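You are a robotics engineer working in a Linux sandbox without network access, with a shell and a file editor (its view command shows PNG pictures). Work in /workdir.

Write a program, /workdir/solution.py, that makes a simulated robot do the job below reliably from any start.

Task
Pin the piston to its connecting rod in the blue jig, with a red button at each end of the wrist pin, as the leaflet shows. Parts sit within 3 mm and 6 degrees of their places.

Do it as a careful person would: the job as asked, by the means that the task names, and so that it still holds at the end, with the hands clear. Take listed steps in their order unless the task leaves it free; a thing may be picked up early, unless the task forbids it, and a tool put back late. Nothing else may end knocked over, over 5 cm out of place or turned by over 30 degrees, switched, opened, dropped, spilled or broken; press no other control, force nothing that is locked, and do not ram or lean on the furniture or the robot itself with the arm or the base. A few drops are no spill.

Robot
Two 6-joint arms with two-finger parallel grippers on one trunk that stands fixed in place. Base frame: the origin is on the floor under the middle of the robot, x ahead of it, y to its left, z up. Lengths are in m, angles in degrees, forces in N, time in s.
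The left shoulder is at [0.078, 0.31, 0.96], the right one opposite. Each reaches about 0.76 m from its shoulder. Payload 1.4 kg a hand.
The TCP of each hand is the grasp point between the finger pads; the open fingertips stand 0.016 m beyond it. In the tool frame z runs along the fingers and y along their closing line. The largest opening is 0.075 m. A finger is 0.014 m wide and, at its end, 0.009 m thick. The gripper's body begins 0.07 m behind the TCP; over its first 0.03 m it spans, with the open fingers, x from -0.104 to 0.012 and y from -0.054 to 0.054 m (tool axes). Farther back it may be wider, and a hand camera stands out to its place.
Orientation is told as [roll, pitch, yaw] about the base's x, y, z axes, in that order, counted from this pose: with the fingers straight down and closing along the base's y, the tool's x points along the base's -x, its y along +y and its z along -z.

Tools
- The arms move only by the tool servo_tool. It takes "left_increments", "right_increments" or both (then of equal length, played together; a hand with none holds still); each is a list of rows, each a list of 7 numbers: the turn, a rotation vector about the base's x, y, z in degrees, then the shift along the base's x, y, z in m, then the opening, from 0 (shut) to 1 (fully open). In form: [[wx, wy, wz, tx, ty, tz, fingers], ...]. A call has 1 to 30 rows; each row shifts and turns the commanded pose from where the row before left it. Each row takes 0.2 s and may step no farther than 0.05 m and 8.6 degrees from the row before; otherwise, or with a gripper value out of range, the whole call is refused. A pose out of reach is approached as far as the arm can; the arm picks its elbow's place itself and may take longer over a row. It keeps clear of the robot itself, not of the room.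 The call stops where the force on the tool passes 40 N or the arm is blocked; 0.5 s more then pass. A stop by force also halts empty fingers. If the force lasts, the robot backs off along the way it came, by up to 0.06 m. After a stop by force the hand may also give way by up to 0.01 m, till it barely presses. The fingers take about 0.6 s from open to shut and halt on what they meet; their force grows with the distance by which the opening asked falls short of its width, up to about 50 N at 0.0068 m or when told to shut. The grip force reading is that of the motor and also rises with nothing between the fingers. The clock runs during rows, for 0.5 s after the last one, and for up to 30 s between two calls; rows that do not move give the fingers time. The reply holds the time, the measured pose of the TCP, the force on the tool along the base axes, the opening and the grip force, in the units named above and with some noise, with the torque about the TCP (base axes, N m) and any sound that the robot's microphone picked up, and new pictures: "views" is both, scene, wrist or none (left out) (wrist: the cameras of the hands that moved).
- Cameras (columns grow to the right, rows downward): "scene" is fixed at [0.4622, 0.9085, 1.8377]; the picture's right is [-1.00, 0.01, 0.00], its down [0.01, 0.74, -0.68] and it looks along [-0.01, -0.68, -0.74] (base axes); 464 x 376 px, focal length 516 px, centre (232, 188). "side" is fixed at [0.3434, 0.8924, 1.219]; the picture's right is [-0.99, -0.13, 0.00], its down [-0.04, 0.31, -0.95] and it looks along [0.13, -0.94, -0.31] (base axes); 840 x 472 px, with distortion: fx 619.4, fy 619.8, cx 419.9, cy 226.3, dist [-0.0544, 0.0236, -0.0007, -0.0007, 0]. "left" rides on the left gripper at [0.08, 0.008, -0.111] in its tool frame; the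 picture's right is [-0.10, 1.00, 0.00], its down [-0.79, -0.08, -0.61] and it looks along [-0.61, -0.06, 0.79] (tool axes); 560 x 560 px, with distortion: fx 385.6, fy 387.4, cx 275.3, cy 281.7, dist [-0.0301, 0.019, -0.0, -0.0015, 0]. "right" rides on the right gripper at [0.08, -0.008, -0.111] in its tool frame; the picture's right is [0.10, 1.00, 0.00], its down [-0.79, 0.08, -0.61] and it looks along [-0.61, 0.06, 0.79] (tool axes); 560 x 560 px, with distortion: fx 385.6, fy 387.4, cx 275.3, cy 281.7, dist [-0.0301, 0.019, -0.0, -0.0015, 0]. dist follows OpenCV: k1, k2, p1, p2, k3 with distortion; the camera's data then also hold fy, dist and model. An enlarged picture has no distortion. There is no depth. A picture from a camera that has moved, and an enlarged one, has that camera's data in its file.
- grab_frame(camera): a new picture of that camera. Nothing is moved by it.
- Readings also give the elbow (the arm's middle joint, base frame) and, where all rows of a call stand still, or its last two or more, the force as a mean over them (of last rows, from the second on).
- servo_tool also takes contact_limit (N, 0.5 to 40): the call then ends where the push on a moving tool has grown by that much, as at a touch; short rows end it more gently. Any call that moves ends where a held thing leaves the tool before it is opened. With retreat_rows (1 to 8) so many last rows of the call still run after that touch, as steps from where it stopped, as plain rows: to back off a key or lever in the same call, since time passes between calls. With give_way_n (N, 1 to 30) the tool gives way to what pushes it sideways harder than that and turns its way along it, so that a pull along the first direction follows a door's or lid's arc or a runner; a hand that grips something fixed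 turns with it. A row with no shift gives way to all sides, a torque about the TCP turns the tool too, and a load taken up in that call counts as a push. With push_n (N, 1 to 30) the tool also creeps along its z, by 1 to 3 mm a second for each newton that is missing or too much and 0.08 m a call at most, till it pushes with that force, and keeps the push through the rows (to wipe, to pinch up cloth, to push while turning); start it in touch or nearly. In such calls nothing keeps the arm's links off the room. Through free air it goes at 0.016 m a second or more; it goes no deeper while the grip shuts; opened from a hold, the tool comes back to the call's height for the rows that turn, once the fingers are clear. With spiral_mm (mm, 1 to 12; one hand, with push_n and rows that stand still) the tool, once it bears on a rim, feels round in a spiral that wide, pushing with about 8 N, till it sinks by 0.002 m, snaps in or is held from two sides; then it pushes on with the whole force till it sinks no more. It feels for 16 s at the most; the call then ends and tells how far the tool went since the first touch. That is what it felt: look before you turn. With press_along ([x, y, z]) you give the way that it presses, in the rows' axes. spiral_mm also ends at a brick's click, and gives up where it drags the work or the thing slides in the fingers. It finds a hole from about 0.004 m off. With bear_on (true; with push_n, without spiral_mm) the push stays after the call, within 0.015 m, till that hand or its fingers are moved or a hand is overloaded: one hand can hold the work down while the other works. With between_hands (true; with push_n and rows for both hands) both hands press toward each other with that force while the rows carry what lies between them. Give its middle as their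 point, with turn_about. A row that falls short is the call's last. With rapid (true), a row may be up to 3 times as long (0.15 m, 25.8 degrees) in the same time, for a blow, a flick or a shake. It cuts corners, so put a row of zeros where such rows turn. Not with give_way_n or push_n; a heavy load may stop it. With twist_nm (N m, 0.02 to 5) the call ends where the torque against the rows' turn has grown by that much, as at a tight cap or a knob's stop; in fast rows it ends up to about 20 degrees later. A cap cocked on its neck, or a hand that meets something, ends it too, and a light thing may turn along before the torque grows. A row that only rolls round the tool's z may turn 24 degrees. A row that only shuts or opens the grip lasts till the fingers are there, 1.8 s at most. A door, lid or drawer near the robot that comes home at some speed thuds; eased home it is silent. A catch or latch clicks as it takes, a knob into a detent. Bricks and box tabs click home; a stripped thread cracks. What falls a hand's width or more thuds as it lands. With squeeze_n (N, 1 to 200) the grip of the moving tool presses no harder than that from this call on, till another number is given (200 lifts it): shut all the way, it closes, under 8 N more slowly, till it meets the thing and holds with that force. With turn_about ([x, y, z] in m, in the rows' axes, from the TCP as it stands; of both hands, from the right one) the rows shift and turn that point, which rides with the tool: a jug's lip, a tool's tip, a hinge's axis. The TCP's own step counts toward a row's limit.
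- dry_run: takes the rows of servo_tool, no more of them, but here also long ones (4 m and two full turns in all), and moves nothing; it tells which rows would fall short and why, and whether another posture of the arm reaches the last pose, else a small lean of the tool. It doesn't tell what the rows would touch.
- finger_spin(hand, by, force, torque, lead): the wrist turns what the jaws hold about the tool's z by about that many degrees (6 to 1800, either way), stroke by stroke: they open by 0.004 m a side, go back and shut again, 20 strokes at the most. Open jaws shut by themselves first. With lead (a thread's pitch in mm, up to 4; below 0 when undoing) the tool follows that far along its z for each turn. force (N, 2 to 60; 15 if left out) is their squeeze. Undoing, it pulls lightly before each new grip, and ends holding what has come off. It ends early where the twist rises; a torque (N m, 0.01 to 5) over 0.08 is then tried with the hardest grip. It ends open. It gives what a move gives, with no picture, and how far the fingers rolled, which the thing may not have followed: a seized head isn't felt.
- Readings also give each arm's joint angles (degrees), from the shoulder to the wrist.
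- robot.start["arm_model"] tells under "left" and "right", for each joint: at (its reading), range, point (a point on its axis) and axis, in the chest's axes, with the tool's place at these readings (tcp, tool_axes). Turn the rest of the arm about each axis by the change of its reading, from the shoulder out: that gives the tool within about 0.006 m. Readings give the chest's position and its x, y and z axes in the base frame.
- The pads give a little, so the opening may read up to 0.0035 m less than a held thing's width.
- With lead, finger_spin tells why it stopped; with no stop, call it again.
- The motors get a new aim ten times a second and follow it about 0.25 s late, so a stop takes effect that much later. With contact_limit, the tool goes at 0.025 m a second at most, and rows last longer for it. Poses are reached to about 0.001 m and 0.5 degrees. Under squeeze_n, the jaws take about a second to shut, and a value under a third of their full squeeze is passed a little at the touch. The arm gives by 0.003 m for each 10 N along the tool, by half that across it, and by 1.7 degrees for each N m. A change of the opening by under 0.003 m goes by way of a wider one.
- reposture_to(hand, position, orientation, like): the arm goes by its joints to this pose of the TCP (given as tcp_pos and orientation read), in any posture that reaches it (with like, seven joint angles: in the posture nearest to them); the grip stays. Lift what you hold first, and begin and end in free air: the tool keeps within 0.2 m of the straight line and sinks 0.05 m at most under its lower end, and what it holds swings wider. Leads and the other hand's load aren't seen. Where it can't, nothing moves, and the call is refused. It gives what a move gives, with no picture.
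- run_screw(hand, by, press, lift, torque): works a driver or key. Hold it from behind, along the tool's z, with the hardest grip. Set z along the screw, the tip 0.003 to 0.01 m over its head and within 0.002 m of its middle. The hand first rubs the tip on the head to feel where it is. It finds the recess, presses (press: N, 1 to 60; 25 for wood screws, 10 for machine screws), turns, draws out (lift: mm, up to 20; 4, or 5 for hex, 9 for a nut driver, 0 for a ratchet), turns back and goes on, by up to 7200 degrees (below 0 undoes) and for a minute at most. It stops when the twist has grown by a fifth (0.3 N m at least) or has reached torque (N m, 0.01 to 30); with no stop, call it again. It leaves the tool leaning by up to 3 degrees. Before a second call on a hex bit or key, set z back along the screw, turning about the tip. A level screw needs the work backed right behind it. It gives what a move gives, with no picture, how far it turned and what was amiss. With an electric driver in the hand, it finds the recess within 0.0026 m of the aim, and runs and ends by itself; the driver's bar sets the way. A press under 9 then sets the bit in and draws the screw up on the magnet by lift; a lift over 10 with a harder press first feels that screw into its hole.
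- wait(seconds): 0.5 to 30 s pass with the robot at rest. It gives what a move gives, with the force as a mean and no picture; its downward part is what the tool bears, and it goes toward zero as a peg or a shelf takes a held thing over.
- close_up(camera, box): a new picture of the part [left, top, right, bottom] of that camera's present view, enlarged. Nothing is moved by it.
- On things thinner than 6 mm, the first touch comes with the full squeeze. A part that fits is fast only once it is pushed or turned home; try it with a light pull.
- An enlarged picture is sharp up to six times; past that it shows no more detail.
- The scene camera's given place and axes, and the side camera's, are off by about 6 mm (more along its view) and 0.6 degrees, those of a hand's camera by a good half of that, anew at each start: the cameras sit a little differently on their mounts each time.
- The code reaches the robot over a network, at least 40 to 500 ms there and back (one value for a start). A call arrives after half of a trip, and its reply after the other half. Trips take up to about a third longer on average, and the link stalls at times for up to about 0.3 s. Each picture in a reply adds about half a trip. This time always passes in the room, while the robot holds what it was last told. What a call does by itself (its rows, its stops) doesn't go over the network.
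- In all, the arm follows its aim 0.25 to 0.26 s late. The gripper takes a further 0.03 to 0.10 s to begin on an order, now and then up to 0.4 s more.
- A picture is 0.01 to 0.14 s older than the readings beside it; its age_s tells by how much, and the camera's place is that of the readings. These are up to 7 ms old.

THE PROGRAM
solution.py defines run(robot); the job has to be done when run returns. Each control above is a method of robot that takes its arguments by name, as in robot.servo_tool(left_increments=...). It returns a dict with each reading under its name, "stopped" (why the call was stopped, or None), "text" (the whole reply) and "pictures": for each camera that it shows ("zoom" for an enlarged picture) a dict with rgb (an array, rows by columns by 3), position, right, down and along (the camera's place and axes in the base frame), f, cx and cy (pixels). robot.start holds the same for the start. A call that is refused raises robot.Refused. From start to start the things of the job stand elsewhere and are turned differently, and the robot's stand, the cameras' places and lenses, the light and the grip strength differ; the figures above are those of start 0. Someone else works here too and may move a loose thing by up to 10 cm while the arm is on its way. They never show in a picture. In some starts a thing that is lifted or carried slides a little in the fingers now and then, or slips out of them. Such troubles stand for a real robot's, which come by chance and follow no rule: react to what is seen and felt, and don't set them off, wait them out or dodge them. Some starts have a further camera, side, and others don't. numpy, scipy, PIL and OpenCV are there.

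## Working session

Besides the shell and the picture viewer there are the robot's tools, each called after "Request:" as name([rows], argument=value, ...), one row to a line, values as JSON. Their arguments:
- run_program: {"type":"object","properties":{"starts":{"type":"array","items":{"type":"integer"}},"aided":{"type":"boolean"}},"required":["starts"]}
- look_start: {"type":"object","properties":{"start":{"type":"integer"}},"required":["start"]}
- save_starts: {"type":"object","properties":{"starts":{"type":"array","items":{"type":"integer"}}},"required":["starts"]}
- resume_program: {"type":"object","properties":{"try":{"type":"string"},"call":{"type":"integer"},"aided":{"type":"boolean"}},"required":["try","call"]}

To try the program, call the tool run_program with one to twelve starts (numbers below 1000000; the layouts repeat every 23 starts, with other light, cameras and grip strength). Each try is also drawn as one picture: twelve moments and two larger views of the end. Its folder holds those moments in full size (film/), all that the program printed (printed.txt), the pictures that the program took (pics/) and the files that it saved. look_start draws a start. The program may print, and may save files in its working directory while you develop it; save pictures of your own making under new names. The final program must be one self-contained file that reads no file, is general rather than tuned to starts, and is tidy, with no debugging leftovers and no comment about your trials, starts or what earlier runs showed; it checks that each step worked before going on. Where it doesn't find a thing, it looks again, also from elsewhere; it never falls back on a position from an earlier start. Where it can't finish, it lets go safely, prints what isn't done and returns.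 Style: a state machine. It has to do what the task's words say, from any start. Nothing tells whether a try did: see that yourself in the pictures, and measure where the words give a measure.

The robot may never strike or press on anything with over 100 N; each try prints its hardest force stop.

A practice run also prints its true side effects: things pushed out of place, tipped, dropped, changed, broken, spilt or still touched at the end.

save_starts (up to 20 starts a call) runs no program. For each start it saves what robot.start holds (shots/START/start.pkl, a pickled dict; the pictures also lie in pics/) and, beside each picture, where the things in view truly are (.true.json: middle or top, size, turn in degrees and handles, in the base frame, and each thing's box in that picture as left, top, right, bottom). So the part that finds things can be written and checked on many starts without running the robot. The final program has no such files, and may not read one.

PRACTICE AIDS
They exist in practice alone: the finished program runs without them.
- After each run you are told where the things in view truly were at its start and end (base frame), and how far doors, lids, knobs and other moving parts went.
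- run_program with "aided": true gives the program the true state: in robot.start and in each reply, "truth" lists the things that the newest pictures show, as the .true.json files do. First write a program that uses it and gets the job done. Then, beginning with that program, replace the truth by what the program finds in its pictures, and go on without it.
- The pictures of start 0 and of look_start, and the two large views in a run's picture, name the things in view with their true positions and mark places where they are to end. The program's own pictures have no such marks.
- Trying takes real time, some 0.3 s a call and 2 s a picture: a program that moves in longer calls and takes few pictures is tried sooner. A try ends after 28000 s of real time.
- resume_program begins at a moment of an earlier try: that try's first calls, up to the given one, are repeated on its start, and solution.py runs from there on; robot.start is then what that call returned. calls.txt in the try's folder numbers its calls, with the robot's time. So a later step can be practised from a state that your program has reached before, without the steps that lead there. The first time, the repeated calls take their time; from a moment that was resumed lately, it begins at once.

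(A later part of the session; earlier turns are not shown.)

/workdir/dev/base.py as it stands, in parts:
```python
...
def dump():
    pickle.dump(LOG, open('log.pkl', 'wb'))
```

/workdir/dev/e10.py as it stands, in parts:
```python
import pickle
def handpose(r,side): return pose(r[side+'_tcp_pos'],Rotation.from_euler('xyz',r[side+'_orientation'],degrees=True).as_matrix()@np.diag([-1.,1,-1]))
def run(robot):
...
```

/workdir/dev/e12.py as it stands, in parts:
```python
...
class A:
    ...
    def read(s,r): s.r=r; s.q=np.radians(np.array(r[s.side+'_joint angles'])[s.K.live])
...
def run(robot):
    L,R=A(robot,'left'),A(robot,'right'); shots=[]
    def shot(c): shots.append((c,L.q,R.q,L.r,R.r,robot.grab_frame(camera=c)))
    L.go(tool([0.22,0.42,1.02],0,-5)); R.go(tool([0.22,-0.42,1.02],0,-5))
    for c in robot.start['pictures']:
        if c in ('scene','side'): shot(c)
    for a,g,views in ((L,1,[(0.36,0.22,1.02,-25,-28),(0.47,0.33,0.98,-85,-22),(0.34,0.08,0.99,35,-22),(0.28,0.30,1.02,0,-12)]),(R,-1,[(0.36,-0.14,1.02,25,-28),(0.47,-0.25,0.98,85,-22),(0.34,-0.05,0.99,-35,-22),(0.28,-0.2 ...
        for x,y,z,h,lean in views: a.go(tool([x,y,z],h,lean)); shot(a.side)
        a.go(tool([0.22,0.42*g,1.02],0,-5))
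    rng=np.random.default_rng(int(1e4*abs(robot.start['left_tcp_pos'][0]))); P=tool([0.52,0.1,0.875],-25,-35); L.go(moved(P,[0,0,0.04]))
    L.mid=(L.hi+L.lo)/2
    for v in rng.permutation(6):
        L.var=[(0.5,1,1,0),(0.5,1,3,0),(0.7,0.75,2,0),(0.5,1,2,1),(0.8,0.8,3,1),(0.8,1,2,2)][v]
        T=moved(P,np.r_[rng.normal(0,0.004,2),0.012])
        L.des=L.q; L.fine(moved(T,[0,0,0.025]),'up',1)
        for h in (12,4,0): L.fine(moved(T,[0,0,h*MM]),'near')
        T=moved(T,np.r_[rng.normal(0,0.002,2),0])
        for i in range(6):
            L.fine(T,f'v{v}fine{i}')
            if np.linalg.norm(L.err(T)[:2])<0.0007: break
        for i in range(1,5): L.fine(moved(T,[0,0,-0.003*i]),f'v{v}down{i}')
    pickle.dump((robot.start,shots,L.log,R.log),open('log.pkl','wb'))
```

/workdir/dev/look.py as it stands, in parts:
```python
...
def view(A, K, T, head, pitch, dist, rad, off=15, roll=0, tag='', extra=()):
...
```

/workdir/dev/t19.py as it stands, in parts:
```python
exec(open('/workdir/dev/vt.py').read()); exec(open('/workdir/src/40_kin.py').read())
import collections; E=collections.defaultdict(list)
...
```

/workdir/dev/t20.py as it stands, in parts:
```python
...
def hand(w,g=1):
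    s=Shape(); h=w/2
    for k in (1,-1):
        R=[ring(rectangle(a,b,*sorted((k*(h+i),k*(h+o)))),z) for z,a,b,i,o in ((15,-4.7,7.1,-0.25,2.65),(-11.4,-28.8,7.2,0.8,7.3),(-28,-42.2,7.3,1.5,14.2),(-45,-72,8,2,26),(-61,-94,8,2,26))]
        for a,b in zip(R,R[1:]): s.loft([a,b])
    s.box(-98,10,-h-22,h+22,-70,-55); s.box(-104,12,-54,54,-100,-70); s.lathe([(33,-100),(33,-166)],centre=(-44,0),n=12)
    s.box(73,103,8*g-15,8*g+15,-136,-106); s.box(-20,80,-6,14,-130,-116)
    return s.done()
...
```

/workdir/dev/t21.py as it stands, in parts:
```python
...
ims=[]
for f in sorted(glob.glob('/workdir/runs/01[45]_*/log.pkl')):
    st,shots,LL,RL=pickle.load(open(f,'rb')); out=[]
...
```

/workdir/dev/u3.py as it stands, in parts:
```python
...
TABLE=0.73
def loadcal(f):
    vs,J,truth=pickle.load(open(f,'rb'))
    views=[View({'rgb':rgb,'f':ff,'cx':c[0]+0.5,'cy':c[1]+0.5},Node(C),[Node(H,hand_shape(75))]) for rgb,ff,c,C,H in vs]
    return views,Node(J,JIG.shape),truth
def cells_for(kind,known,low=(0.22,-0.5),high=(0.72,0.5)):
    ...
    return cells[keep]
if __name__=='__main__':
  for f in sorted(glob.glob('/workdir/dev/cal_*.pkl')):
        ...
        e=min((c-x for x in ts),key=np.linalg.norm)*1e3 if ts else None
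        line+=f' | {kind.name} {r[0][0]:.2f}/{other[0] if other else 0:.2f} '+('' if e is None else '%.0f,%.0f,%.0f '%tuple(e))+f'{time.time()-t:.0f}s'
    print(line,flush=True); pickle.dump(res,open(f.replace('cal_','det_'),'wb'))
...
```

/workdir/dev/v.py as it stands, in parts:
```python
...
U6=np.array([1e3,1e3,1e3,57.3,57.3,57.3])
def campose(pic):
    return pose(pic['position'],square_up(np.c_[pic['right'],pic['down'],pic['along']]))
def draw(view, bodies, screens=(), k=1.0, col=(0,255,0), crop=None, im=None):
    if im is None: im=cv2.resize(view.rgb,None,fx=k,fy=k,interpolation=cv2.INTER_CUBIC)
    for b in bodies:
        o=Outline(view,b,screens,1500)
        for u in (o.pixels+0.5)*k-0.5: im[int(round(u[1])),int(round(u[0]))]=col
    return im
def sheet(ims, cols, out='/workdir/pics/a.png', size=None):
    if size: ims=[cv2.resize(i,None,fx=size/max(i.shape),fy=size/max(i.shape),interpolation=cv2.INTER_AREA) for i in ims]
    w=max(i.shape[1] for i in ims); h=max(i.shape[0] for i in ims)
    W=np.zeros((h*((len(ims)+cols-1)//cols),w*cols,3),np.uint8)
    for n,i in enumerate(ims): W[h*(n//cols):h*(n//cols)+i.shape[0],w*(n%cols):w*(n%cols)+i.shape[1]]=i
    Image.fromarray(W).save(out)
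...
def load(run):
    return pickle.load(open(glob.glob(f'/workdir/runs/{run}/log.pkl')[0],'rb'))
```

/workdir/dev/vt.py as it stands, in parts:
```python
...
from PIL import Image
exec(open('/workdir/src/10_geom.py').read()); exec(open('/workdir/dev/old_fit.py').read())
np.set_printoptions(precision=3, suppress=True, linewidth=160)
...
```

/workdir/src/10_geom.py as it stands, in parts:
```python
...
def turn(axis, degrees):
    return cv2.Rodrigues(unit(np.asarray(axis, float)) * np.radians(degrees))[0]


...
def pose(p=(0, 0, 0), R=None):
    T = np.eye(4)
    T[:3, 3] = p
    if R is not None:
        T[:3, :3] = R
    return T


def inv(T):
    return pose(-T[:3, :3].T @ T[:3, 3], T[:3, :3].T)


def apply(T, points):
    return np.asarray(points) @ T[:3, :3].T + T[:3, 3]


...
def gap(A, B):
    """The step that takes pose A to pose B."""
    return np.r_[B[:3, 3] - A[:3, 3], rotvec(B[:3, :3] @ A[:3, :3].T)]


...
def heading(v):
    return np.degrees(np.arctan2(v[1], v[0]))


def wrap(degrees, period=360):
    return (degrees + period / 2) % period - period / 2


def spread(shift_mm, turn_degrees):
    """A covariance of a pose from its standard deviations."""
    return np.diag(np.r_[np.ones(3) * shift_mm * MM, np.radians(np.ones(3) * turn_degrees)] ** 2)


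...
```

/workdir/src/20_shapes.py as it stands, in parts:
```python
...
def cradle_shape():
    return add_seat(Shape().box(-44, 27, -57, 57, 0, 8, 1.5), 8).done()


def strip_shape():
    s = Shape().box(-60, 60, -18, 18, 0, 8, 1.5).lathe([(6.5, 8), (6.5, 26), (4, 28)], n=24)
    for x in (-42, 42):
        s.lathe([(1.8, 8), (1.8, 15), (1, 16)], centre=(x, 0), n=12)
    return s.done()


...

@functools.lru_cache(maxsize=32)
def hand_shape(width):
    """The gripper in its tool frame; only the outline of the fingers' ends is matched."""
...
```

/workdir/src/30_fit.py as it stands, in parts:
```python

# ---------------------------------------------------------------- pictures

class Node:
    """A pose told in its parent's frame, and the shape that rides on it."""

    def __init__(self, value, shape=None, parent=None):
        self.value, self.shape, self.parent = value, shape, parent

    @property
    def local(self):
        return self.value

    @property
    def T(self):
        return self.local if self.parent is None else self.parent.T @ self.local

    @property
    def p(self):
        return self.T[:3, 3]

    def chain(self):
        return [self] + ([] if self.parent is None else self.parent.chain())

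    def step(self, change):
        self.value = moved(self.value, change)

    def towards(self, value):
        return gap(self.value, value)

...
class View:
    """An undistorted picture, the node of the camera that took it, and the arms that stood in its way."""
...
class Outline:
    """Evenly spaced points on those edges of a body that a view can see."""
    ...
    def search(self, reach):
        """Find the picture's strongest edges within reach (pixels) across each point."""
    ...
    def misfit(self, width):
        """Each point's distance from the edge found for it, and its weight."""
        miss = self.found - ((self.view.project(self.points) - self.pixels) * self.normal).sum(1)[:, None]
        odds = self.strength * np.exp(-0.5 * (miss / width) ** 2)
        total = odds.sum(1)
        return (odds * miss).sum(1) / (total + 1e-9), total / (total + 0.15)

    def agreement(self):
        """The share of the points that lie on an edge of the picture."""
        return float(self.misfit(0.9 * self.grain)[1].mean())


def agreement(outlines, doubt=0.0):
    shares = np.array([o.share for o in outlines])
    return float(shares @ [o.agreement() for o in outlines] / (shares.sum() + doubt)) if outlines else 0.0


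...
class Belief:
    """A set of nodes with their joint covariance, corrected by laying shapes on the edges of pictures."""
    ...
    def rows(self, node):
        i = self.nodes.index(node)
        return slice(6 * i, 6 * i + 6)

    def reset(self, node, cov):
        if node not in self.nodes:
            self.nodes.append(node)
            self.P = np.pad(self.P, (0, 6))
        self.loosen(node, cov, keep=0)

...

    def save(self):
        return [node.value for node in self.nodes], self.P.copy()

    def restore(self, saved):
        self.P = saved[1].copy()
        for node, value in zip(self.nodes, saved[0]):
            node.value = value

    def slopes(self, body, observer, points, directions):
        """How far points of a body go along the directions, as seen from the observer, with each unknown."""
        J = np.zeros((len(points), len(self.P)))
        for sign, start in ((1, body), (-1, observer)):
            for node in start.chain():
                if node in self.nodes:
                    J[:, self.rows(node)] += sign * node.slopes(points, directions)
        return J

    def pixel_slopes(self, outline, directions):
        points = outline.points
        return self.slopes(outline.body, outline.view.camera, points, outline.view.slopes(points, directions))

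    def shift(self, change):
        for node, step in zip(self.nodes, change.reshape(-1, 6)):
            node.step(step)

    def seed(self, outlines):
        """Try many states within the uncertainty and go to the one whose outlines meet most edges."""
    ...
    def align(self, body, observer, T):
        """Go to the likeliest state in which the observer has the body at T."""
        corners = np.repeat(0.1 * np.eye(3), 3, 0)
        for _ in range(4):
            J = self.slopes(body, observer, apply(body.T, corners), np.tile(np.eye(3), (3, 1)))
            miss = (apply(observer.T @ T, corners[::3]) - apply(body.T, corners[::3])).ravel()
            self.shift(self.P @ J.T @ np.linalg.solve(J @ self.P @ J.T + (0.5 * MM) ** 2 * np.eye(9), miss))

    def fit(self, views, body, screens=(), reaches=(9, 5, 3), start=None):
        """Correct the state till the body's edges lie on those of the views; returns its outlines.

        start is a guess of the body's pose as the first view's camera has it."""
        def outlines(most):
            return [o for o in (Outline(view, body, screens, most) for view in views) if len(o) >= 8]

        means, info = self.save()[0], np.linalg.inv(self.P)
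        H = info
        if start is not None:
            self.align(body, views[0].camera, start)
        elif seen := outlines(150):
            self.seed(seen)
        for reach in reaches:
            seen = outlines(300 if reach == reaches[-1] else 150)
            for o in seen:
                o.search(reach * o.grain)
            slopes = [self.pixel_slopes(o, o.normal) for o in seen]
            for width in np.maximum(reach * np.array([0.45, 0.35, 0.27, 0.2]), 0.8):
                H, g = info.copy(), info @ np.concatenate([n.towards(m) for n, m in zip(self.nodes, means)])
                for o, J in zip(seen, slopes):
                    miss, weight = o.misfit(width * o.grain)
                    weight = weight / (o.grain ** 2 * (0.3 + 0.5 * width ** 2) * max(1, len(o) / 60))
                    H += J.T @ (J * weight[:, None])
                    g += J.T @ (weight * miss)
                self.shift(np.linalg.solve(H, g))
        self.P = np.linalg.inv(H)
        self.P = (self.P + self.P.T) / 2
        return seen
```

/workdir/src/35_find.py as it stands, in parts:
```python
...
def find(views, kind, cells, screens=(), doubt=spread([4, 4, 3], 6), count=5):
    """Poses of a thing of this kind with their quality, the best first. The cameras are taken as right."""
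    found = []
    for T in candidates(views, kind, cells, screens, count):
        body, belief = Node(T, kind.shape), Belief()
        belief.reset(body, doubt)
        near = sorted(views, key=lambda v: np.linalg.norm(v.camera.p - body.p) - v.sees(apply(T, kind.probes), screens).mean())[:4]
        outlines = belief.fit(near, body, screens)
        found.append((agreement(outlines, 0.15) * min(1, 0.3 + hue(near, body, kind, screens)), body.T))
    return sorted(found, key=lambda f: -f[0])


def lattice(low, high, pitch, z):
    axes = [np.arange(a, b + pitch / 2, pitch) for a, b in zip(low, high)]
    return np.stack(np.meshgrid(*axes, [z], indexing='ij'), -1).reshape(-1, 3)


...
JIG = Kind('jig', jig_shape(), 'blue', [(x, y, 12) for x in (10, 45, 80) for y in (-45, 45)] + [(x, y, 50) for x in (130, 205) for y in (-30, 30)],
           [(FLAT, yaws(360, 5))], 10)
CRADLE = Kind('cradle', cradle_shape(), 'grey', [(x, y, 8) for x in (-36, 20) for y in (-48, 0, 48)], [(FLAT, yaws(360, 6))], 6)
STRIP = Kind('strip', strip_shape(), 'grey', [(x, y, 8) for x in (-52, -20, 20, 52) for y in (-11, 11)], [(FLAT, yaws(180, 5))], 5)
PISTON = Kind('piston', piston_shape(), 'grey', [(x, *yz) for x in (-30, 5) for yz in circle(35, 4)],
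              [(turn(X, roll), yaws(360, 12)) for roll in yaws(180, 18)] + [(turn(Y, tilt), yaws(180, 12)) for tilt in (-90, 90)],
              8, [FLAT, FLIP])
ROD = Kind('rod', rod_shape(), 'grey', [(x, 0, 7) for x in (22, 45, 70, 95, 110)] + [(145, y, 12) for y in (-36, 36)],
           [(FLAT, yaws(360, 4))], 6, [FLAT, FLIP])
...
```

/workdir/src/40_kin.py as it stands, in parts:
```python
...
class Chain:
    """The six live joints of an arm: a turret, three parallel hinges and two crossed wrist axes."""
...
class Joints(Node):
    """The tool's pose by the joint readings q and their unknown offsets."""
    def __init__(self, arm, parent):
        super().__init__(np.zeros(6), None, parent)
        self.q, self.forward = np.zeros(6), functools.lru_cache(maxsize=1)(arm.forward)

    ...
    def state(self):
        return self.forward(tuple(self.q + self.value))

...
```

View /workdir/pics/det_92.png

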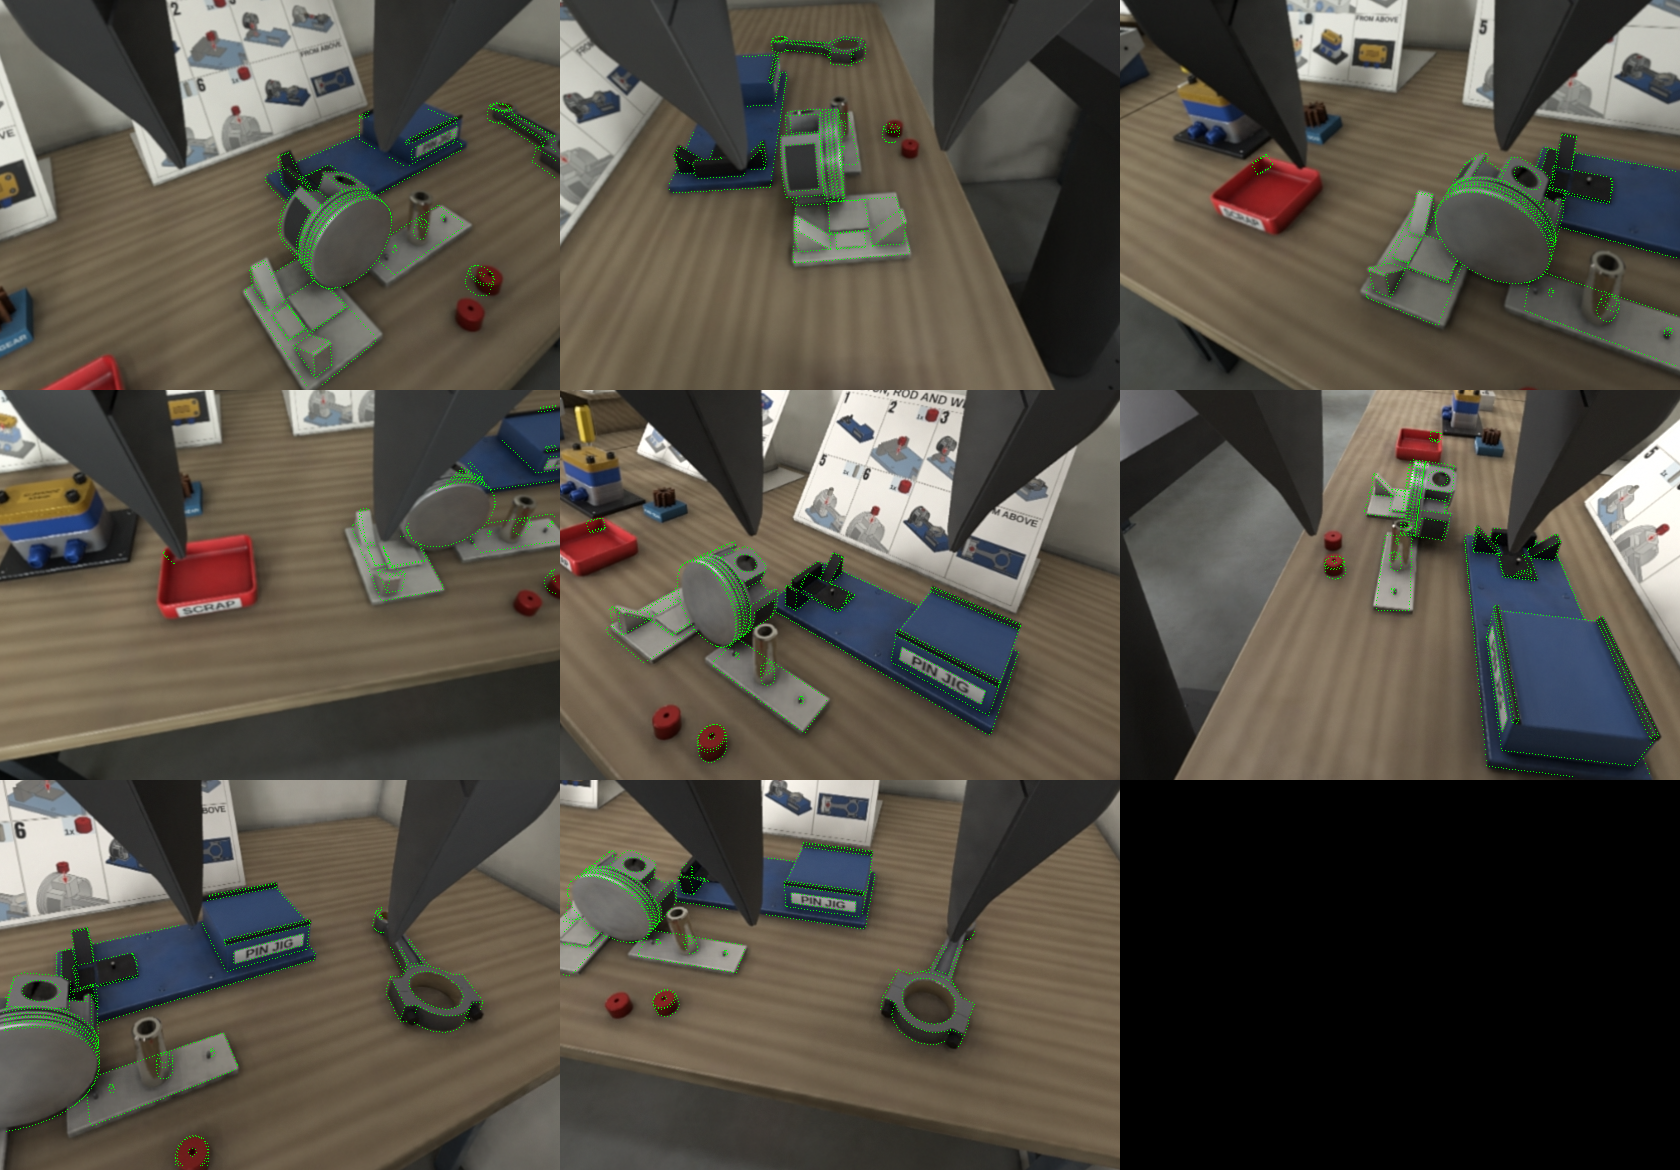

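```bash
cd /workdir && python3 - <<'EOF'
p='/workdir/src/30_fit.py'; s=open(p).read()
s=s.replace('''    """A pose told in its parent's frame, and the shape that rides on it."""

    def __init__(self, value, shape=None, parent=None):
        self.value, self.shape, self.parent = value, shape, parent

    @property
    def local(self):
        return self.value
''','''    """A pose told in its parent's frame, and the shape that rides on it."""

    def __init__(self, value, shape=None, parent=None):
        self.value, self.shape, self.parent, self.owner = value, shape, parent, self

    @property
    def local(self):
        return self.owner.value

    def under(self, parent):
        """A node with another parent that goes on sharing this one's value."""
        twin = copy.copy(self)
        twin.parent = parent
        return twin
''')
s=s.replace('''                if node in self.nodes:
                    J[:, self.rows(node)] += sign''','''                if node.owner in self.nodes:
                    J[:, self.rows(node.owner)] += sign''')
s=s.replace('''    def save(self):
        return [node.value''','''    def drop(self, node):
        if node in self.nodes:
            self.P = np.delete(np.delete(self.P, self.rows(node), 0), self.rows(node), 1)
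            self.nodes.remove(node)

    def save(self):
        return [node.value''')
a=s.index('    def fit(self, views'); 
s=s[:a]+'''    def fit(self, views, bodies, screens=(), reaches=(9, 5, 3), prior=None):
        """Correct the state till the bodies' edges lie on those of the views; returns their outlines.

        With prior, a saved state, the present one is only the place to start from."""
        def outlines(most):
            return [o for o in (Outline(view, body, screens, most) for view in views for body in bodies) if len(o) >= 8]

        means, P = prior or self.save()
        H = info = np.linalg.inv(P)
        seen = [] if prior else outlines(150)
        if seen:
            self.seed(seen)
        for reach in reaches:
            seen = outlines(300 if reach == reaches[-1] else 150)
            for o in seen:
                o.search(reach * o.grain)
            slopes = [self.pixel_slopes(o, o.normal) for o in seen]
            for width in np.maximum(reach * np.array([0.45, 0.35, 0.27, 0.2]), 0.8):
                H, g = info.copy(), info @ np.concatenate([n.towards(m) for n, m in zip(self.nodes, means)])
                for o, J in zip(seen, slopes):
                    miss, weight = o.misfit(width * o.grain)
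                    weight = weight / (o.grain ** 2 * (0.3 + 0.5 * width ** 2) * max(1, len(o) / 60))
                    H += J.T @ (J * weight[:, None])
                    g += J.T @ (weight * miss)
                self.shift(np.linalg.solve(H, g))
        self.P = np.linalg.inv(H)
        self.P = (self.P + self.P.T) / 2
        return seen
'''
open(p,'w').write(s)
p='/workdir/src/10_geom.py'; s=open(p).read(); s='import copy\n'+s; open(p,'w').write(s)
p='/workdir/src/40_kin.py'; s=open(p).read(); s=s.replace('self.q + self.value','self.q + self.owner.value').replace('maxsize=1','maxsize=32'); open(p,'w').write(s)
p='/workdir/src/35_find.py'; s=open(p).read(); s=s.replace('belief.fit(near, body, screens)','belief.fit(near, [body], screens)'); open(p,'w').write(s)
EOF
cat > dev/u2.py <<'EOF'
exec(open('/workdir/dev/u3.py').read().split("if __name__")[0])
class A:
    def __init__(s,start,side,B):
        s.side=side; s.K=Chain(start,side); s.base=Node(pose()); s.joints=Joints(s.K,s.base); s.hand=Node(pose(),hand_shape(75),s.joints)
        H=pose(start[side+'_tcp_pos'],Rotation.from_euler('xyz',start[side+'_orientation'],degrees=True).as_matrix()@np.diag([-1.,1,-1]))
        s.camera=Node(inv(H)@campose(start['pictures'][side]),None,s.hand)
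        B.reset(s.base,spread(2.5,0.2)); B.reset(s.joints,np.eye(6)*np.radians(2)**2); B.reset(s.camera,spread(3,0.45))
def calib(f,verbose=True):
    st,shots,LL,RL=pickle.load(open(f,'rb')); B=Belief(); arms={s:A(st,s,B) for s in ('left','right')}; jig=None; views=[]; out=[]
    shots=shots[-8:]
    for n,(cam,qL,qR,rL,rR,rep) in enumerate(shots):
        a=arms[cam]; a.joints.q=qL if cam=='left' else qR; hand=Node(pose(),a.hand.shape,a.joints.under(a.base)); B.reset(hand,spread(1,0.2))
        v=View(rep['pictures'][cam],a.camera.under(hand),[hand]); views.append(v); B.fit([v],[hand])
    prior=B.save(); t=time.time()
    sights=[(r[0][0],r[0][1],v) for v in views if (r:=find([v],JIG,lattice((0.35,-0.25),(0.75,0.35),JIG.pitch,TABLE),doubt=spread([10,10,15],3),count=2))]
    sights=[(q,inv(v.camera.T)@T,v) for q,T,v in sorted(sights,key=lambda s:-s[0])]
    T=sights[0][2].camera.T@sights[0][1]; jig=Node(pose([*T[:2,3],TABLE],turn(Z,heading(T[:3,0]))),JIG.shape); B.reset(jig,spread([100,100,0.2],[0.05,0.05,20]))
    prior=B.save()
    for q,T,v in sights:
        sv=B.save(); ag=agreement(B.fit([v],[jig]),0.05); tag=''
        if ag<q:
            s1=B.save(); B.restore(sv); B.align(jig,v.camera,T); a2=agreement(B.fit([v],[jig],prior=sv),0.05); tag='S'
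            if a2<ag: B.restore(s1)
            ag=max(ag,a2)
        if ag<0.5: B.restore(sv)
        out.append(f'{views.index(v)}:{q:.2f}>{ag:.2f}{tag}')
    o=B.fit(views,[jig],prior=prior)
    if verbose: print(f[14:26],*out,'%.2f'%agreement(o),f'{time.time()-t:.0f}s')
    known=[jig]; jig.levels=(12,14.7,50.3); means,P=prior
    for kind in (PISTON,CRADLE,STRIP,ROD):
        r=find(views,kind,cells_for(kind,known),known); b=Node(r[0][1],kind.shape); known.append(b); b.kind=kind
        if kind in (CRADLE,STRIP): b.levels=(8,); b.value=pose([*b.p[:2],TABLE],turn(Z,heading(b.T[:3,0]))); cov=spread([30,30,0.3],[0.1,0.1,10])
        else: cov=spread([30,30,3],5)
        B.reset(b,cov); means=means+[b.value]; P=np.pad(P,(0,6)); P[-6:,-6:]=cov
    o=B.fit(views,known,known,prior=(means,P))
    if verbose: print('   ',[round(agreement([x for x in o if x.view is v]),2) for v in views],[round(agreement([x for x in o if x.body is b]),2) for b in known],np.std([gap(pose(),v.screens[0].value)*U6 for v in views],0).round(2),f'{time.time()-t:.0f}s')
    truth={}
    for s in shots:
        for t in s[-1]['truth']: truth[(t['name'],tuple(t['centre']))]=t
    return views,known,list(truth.values()),arms
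if __name__=='__main__':
  for f in sorted(glob.glob('/workdir/runs/01[45]_*/log.pkl'))[int(sys.argv[1])::2]:
    views,known,truth,arms=calib(f); n=f.split('start')[1][:-8]
    pickle.dump(([(v.rgb,v.f,v.centre,v.camera.T,v.screens[0].T) for v in views],known[0].T,truth),open(f'/workdir/dev/cal_{n}.pkl','wb'))
    pickle.dump({b.kind.name:b.T for b in known[1:]},open(f'/workdir/dev/big_{n}.pkl','wb'))
EOF
export OMP_NUM_THREADS=1; (python3 dev/u2.py 0 > /tmp/o0 2>&1 & python3 dev/u2.py 1 > /tmp/o1 2>&1; wait); cat /tmp/o0 /tmp/o1
```

```text
014_start100 0:0.68>0.74 7:0.67>0.74 4:0.65>0.72 3:0.65>0.74 5:0.64>0.67 6:0.62>0.68 2:0.62>0.71 1:0.44>0.78 0.76 5s
    [0.65, 0.67, 0.63, 0.63, 0.65, 0.62, 0.68, 0.68] [0.75, 0.63, 0.66, 0.49, 0.72] [0.66 1.14 1.62 0.16 0.17 0.19] 27s
015_start102 7:0.70>0.77 0:0.69>0.76 5:0.68>0.74 6:0.67>0.73 4:0.66>0.73 3:0.59>0.71 2:0.37>0.70 1:0.35>0.78 0.79 6s
    [0.7, 0.72, 0.64, 0.63, 0.69, 0.73, 0.73, 0.71] [0.78, 0.67, 0.63, 0.57, 0.73] [0.74 1.05 1.86 0.16 0.12 0.26] 28s
015_start92/ 4:0.68>0.74 5:0.66>0.73 1:0.65>0.75 6:0.63>0.69 7:0.49>0.71 0:0.47>0.63 2:0.47>0.59 3:0.30>0.49 0.74 4s
    [0.62, 0.68, 0.56, 0.57, 0.64, 0.66, 0.64, 0.69] [0.76, 0.67, 0.62, 0.48, 0.76] [0.68 1.4  1.72 0.19 0.08 0.13] 21s
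015_start94/ 7:0.71>0.78 6:0.70>0.77 4:0.69>0.76 5:0.67>0.74 0:0.65>0.73 2:0.52>0.68 1:0.35>0.70 3:0.20>0.62 0.79 4s
    [0.56, 0.59, 0.49, 0.59, 0.64, 0.65, 0.59, 0.69] [0.76, 0.17, 0.61, 0.45, 0.71] [0.4  1.51 0.86 0.26 0.21 0.19] 24s
015_start96/ 0:0.69>0.76 1:0.67>0.76 4:0.67>0.74 5:0.63>0.72 6:0.62>0.74 2:0.57>0.69 3:0.35>0.70 7:0.31>0.73 0.79 4s
    [0.61, 0.63, 0.58, 0.59, 0.66, 0.62, 0.64, 0.68] [0.78, 0.68, 0.61, 0.43, 0.7] [0.4  1.23 1.   0.25 0.04 0.34] 23s
015_start98/ 7:0.68>0.75 0:0.68>0.75 5:0.67>0.75 6:0.67>0.73 4:0.67>0.73 3:0.59>0.70 2:0.54>0.68 1:0.39>0.76 0.78 3s
    [0.58, 0.61, 0.6, 0.56, 0.58, 0.66, 0.64, 0.61] [0.76, 0.64, 0.61, 0.38, 0.7] [0.66 0.87 1.04 0.21 0.11 0.3 ] 22s
015_start101 7:0.69>0.78 4:0.69>0.76 6:0.69>0.77 1:0.68>0.75 5:0.67>0.73 0:0.67>0.74 3:0.58>0.69 2:0.34>0.69 0.79 5s
    [0.61, 0.66, 0.52, 0.63, 0.63, 0.63, 0.6, 0.7] [0.76, 0.69, 0.63, 0.42, 0.72] [0.53 1.06 0.98 0.22 0.21 0.25] 34s
015_start103 4:0.69>0.74 5:0.68>0.72 0:0.67>0.73 6:0.65>0.74 3:0.60>0.71 7:0.60>0.74 2:0.58>0.69 1:0.42>0.75 0.78 5s
    [0.55, 0.68, 0.57, 0.51, 0.55, 0.61, 0.6, 0.62] [0.77, 0.44, 0.6, 0.4, 0.71] [0.73 1.25 1.28 0.19 0.12 0.19] 24s
015_start93/ 1:0.69>0.76 0:0.69>0.75 4:0.69>0.74 2:0.65>0.73 5:0.65>0.70 6:0.43>0.71 7:0.30>0.73 3:0.24>0.75 0.79 4s
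    [0.63, 0.62, 0.57, 0.6, 0.68, 0.69, 0.69, 0.73] [0.77, 0.59, 0.65, 0.48, 0.75] [0.73 1.28 1.05 0.19 0.18 0.2 ] 23s
015_start95/ 0:0.68>0.75 5:0.67>0.73 4:0.64>0.71 7:0.64>0.71 6:0.61>0.68 3:0.61>0.71 2:0.60>0.71 1:0.34>0.73 0.77 4s
    [0.61, 0.68, 0.6, 0.64, 0.61, 0.64, 0.7, 0.64] [0.76, 0.72, 0.65, 0.4, 0.74] [0.46 1.25 0.91 0.19 0.07 0.24] 19s
015_start97/ 7:0.69>0.77 4:0.69>0.76 5:0.69>0.75 0:0.67>0.74 6:0.67>0.74 3:0.54>0.70 2:0.40>0.67 1:0.34>0.74 0.79 4s
    [0.57, 0.61, 0.52, 0.56, 0.64, 0.68, 0.69, 0.71] [0.77, 0.63, 0.64, 0.39, 0.74] [0.82 1.29 1.22 0.2  0.16 0.13] 22s
015_start99/ 1:0.69>0.77 0:0.69>0.76 4:0.68>0.75 3:0.68>0.75 2:0.67>0.74 5:0.65>0.72 7:0.64>0.74 6:0.45>0.69 0.79 4s
    [0.73, 0.71, 0.67, 0.68, 0.71, 0.67, 0.68, 0.74] [0.76, 0.63, 0.66, 0.54, 0.73] [0.86 1.   1.7  0.12 0.14 0.19] 26s
```

```bash
cd /workdir && cat > dev/fd.py <<'EOF'
import ast
class _Sub(ast.NodeTransformer):
    def __init__(s,m): s.m=m
    def visit_Constant(s,n):
        return ast.copy_location(ast.Constant(s.m[n.value]),n) if isinstance(n.value,(int,float)) and not isinstance(n.value,bool) and n.value in s.m else n
    def visit_keyword(s,n): return n if n.arg in ('n','axis','span') else s.generic_visit(n)
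def builder(call,funcs):
    src=open('/workdir/src/20_shapes.py').read()
    def build(m):
        tree=ast.parse(src); body=[_Sub(m).visit(f) for f in tree.body if isinstance(f,ast.FunctionDef) and f.name in funcs]
        g=dict(globals()); exec(compile(ast.Module(body,[]),'x','exec'),g)
        return eval(compile(ast.fix_missing_locations(_Sub(m if not funcs else {}).visit(ast.parse(call,mode='eval'))),'x','eval'),g)
    return build
def fitconst(call,funcs,lits,items,reaches=(8,6,5,4,3,3),cov=spread([3,3,0.5],[0.3,0.3,2]),sigma=3):
    """items: (views, body, screens)"""
    build=builder(call,funcs); D={c:float(c) for c in lits}; n=len(lits)
    for reach in reaches:
        S=build(D); dS=[]
        for k in lits:
            S2=build({**D,k:D[k]+0.01}); dS.append(((S2.a-S.a)/0.01,(S2.b-S.b)/0.01))
        H=np.eye(n)/sigma**2; g=np.zeros(n); ag=[]; Ks=[]
        for views,body,screens in items:
            body.shape=S; B=Belief(); B.reset(body,cov)
            if not hasattr(body,'T0'): body.T0=body.value
            outs=B.fit(views,[body],screens,reaches=(reach,),prior=([body.T0],cov))
            A=np.zeros((6+n,)*2); b=np.zeros(6+n); A[:6,:6]=np.linalg.inv(cov); b[:6]=A[:6,:6]@gap(body.value,body.T0)
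            for o in outs:
                miss,wt=o.misfit(max(0.9,reach*0.35)*o.grain); wt=wt/o.grain**2; J=B.pixel_slopes(o,o.normal); sl=o.view.slopes(o.points,o.normal)@body.T[:3,:3]
                Jd=np.stack([((da[o.edge]*(1-o.part[:,None])+db[o.edge]*o.part[:,None])*sl).sum(1) for da,db in dS],1)
                J=np.hstack([J,Jd]); A+=J.T@(J*wt[:,None]); b+=J.T@(wt*miss)
            ag.append(agreement(outs)); K=np.linalg.solve(A[:6,:6],np.c_[A[:6,6:],b[:6]]); H+=A[6:,6:]-A[6:,:6]@K[:,:-1]; g+=b[6:]-A[6:,:6]@K[:,-1]
        st=np.linalg.solve(H,g)
        for k,d in zip(lits,st): D[k]+=1.4*d
    sd=np.sqrt(np.diag(np.linalg.inv(H)))
    print(call,'agree',np.round(np.mean(ag),2),' '.join(f'{k}>{D[k]:.2f}'+('?' if e>0.15 else '') for k,e in zip(lits,sd)),flush=True); return D
EOF
cat > dev/u4.py <<'EOF'
exec(open('/workdir/dev/u3.py').read().split("if __name__")[0]); exec(open('/workdir/dev/fd.py').read())
sets=[]
for n in (93,95,96,97,98,99,101,102):
    views,jig,truth=loadcal(f'/workdir/dev/cal_{n}.pkl'); big=pickle.load(open(f'/workdir/dev/big_{n}.pkl','rb'))
    b={k.name:Node(big[k.name],k.shape) for k in (PISTON,CRADLE,STRIP,ROD)}; b['jig']=jig; sets.append((views,b))
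    print(n,*[(k,(apply(inv(jig.T),b[k].p)*1e3).round(),round(wrap(heading(b[k].T[:3,0])-heading(jig.T[:3,0])))) for k in ('cradle','strip')])
it=lambda k:[(v,b[k],list(b.values())) for v,b in sets]
if sys.argv[1]=='0':
    fitconst('strip_shape()',['strip_shape'],[60,18,8,6.5,26,28,4,42,15,16],it('strip'),reaches=(12,12,10,10,8,8,6,5,4,3,3))
    sheet([draw(v,b.values(),b.values(),k=2)[::-1,::-1][500:] for vs,b in sets[:2] for v in (vs[0],vs[6])],2,size=850)
else:
    fitconst('cradle_shape()',['cradle_shape','add_seat'],[44,27,57,8,18.9,23.2,20.3,2.7,37.2,19.4,14.6,1.4,20.7,52.3,29.4,49.5,36.8],it('cradle'))
EOF
export OMP_NUM_THREADS=1; (python3 dev/u4.py 0 > /tmp/o0 2>&1 & python3 dev/u4.py 1 > /tmp/o1 2>&1; wait); cat /tmp/o0; tail -1 /tmp/o1
```

```text
93 ('cradle', array([-122., -146.,    0.]), 0) ('strip', array([  20., -146.,   -0.]), 180)
95 ('cradle', array([-123., -147.,    0.]), 0) ('strip', array([  15., -145.,    1.]), -179)
96 ('cradle', array([-119., -148.,    1.]), 0) ('strip', array([  22., -146.,    0.]), 180)
97 ('cradle', array([-122., -147.,    0.]), 0) ('strip', array([  24., -148.,    2.]), -179)
98 ('cradle', array([-123., -147.,   -0.]), 0) ('strip', array([  24., -144.,    1.]), 180)
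99 ('cradle', array([-123., -147.,    0.]), 0) ('strip', array([ 675., -232.,   -1.]), 90)
101 ('cradle', array([-122., -146.,   -0.]), 0) ('strip', array([  15., -146.,    0.]), -179)
102 ('cradle', array([-123., -147.,   -0.]), 0) ('strip', array([327., -58.,   0.]), 142)
Traceback (most recent call last):
  File "/workdir/dev/u4.py", line 9, in <module>
    fitconst('strip_shape()',['strip_shape'],[60,18,8,6.5,26,28,4,42,15,16],it('strip'),reaches=(12,12,10,10,8,8,6,5,4,3,3))
    ~~~~~~~~^^^^^^^^^^^^^^^^^^^^^^^^^^^^^^^^^^^^^^^^^^^^^^^^^^^^^^^^^^^^^^^^^^^^^^^^^^^^^^^^^^^^^^^^^^^^^^^^^^^^^^^^^^^^^^^^
  File "<string>", line 18, in fitconst
  File "<string>", line 11, in build
TypeError: got an invalid type in Constant: float64
TypeError: got an invalid type in Constant: float64
```

View /workdir/pics/a.png

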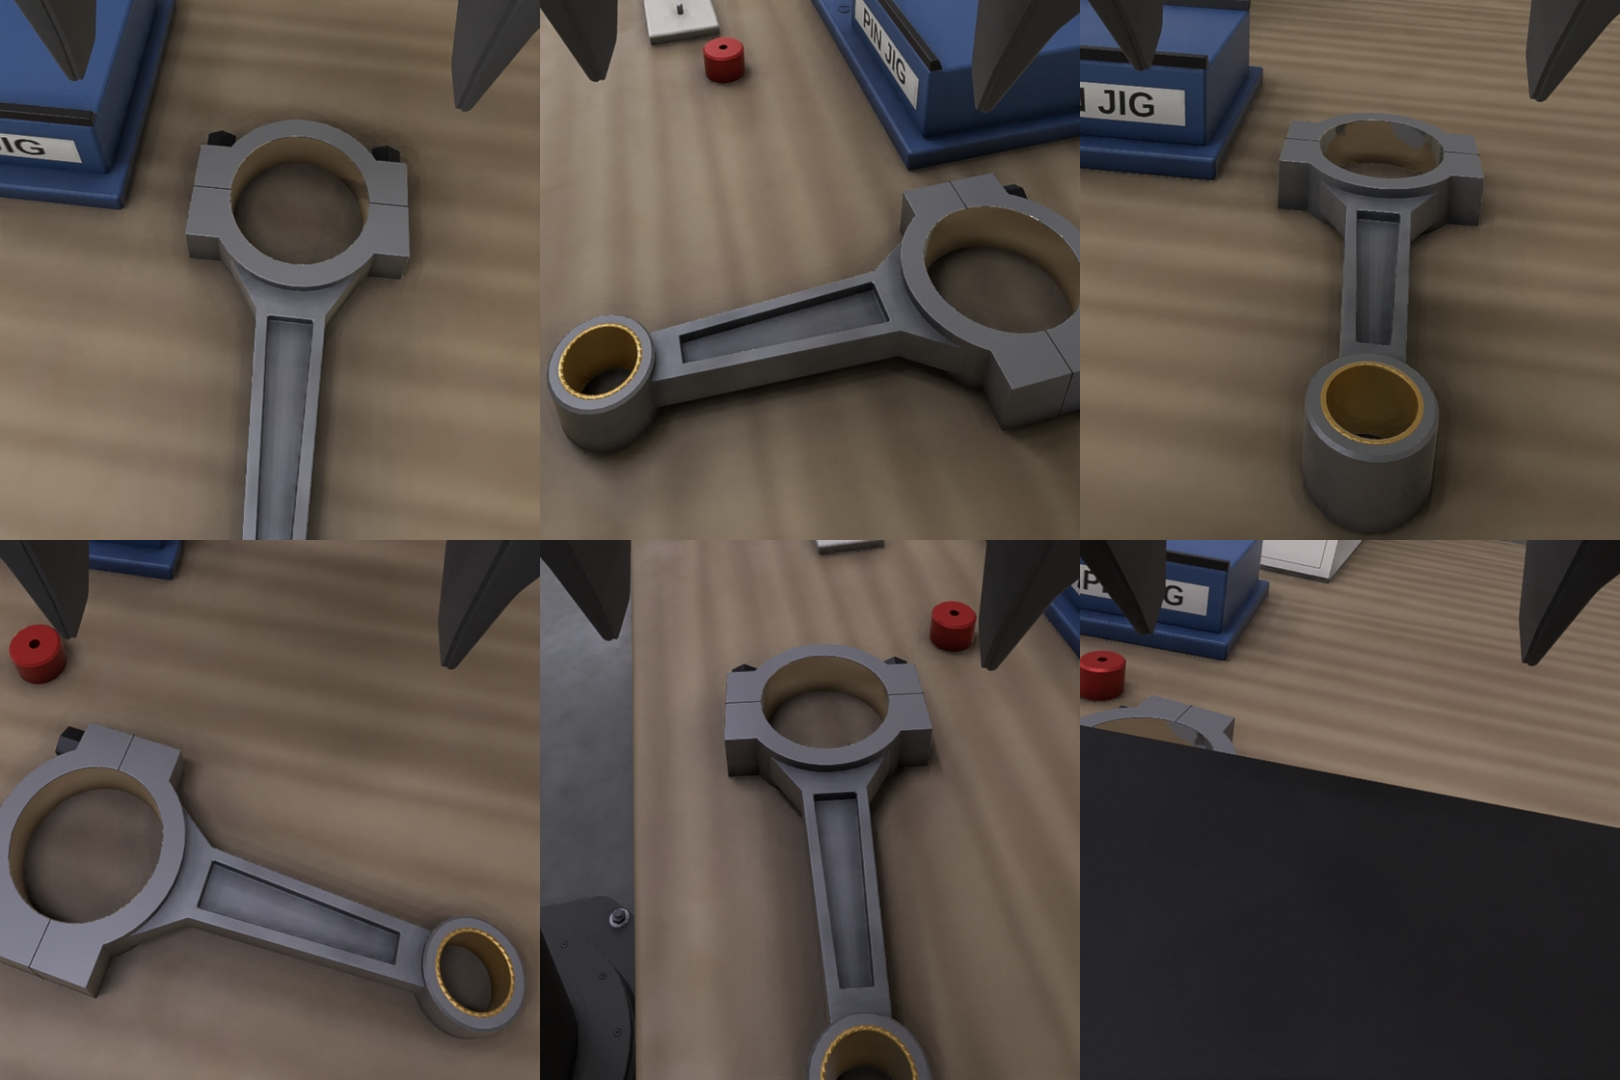

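```bash
cd /workdir && sed -i 's/ast.Constant(s.m\[n.value\])/ast.Constant(float(s.m[n.value]))/' dev/fd.py && sed -i "s/for n in (93,95,96,97,98,99,101,102):/for n in (93,95,96,97,98,101):/; s/^    print(n,\*/    if 0: print(n,*/; s/b\['jig'\]=jig;/b['jig']=jig; b['strip'].value=jig.T@pose([0.020,-0.146,0]);/" dev/u4.py
export OMP_NUM_THREADS=1; (python3 dev/u4.py 0 > /tmp/o0 2>&1 & python3 dev/u4.py 1 > /tmp/o1 2>&1; wait); cat /tmp/o0; tail -1 /tmp/o1
```

```text
strip_shape() agree 0.76 60>66.59 18>20.69 8>5.48 6.5>6.29 26>19.34 28>20.60? 4>4.16 42>45.60 15>4.07? 16>5.04?
cradle_shape() agree 0.74 44>49.23 27>33.18 57>56.77 8>3.97 18.9>17.29 23.2>22.64 20.3>20.19 2.7>2.33 37.2>39.26 19.4>17.68 14.6>14.35 1.4>2.79 20.7>20.83 52.3>52.97 29.4>30.46 49.5>52.80 36.8>37.59
```

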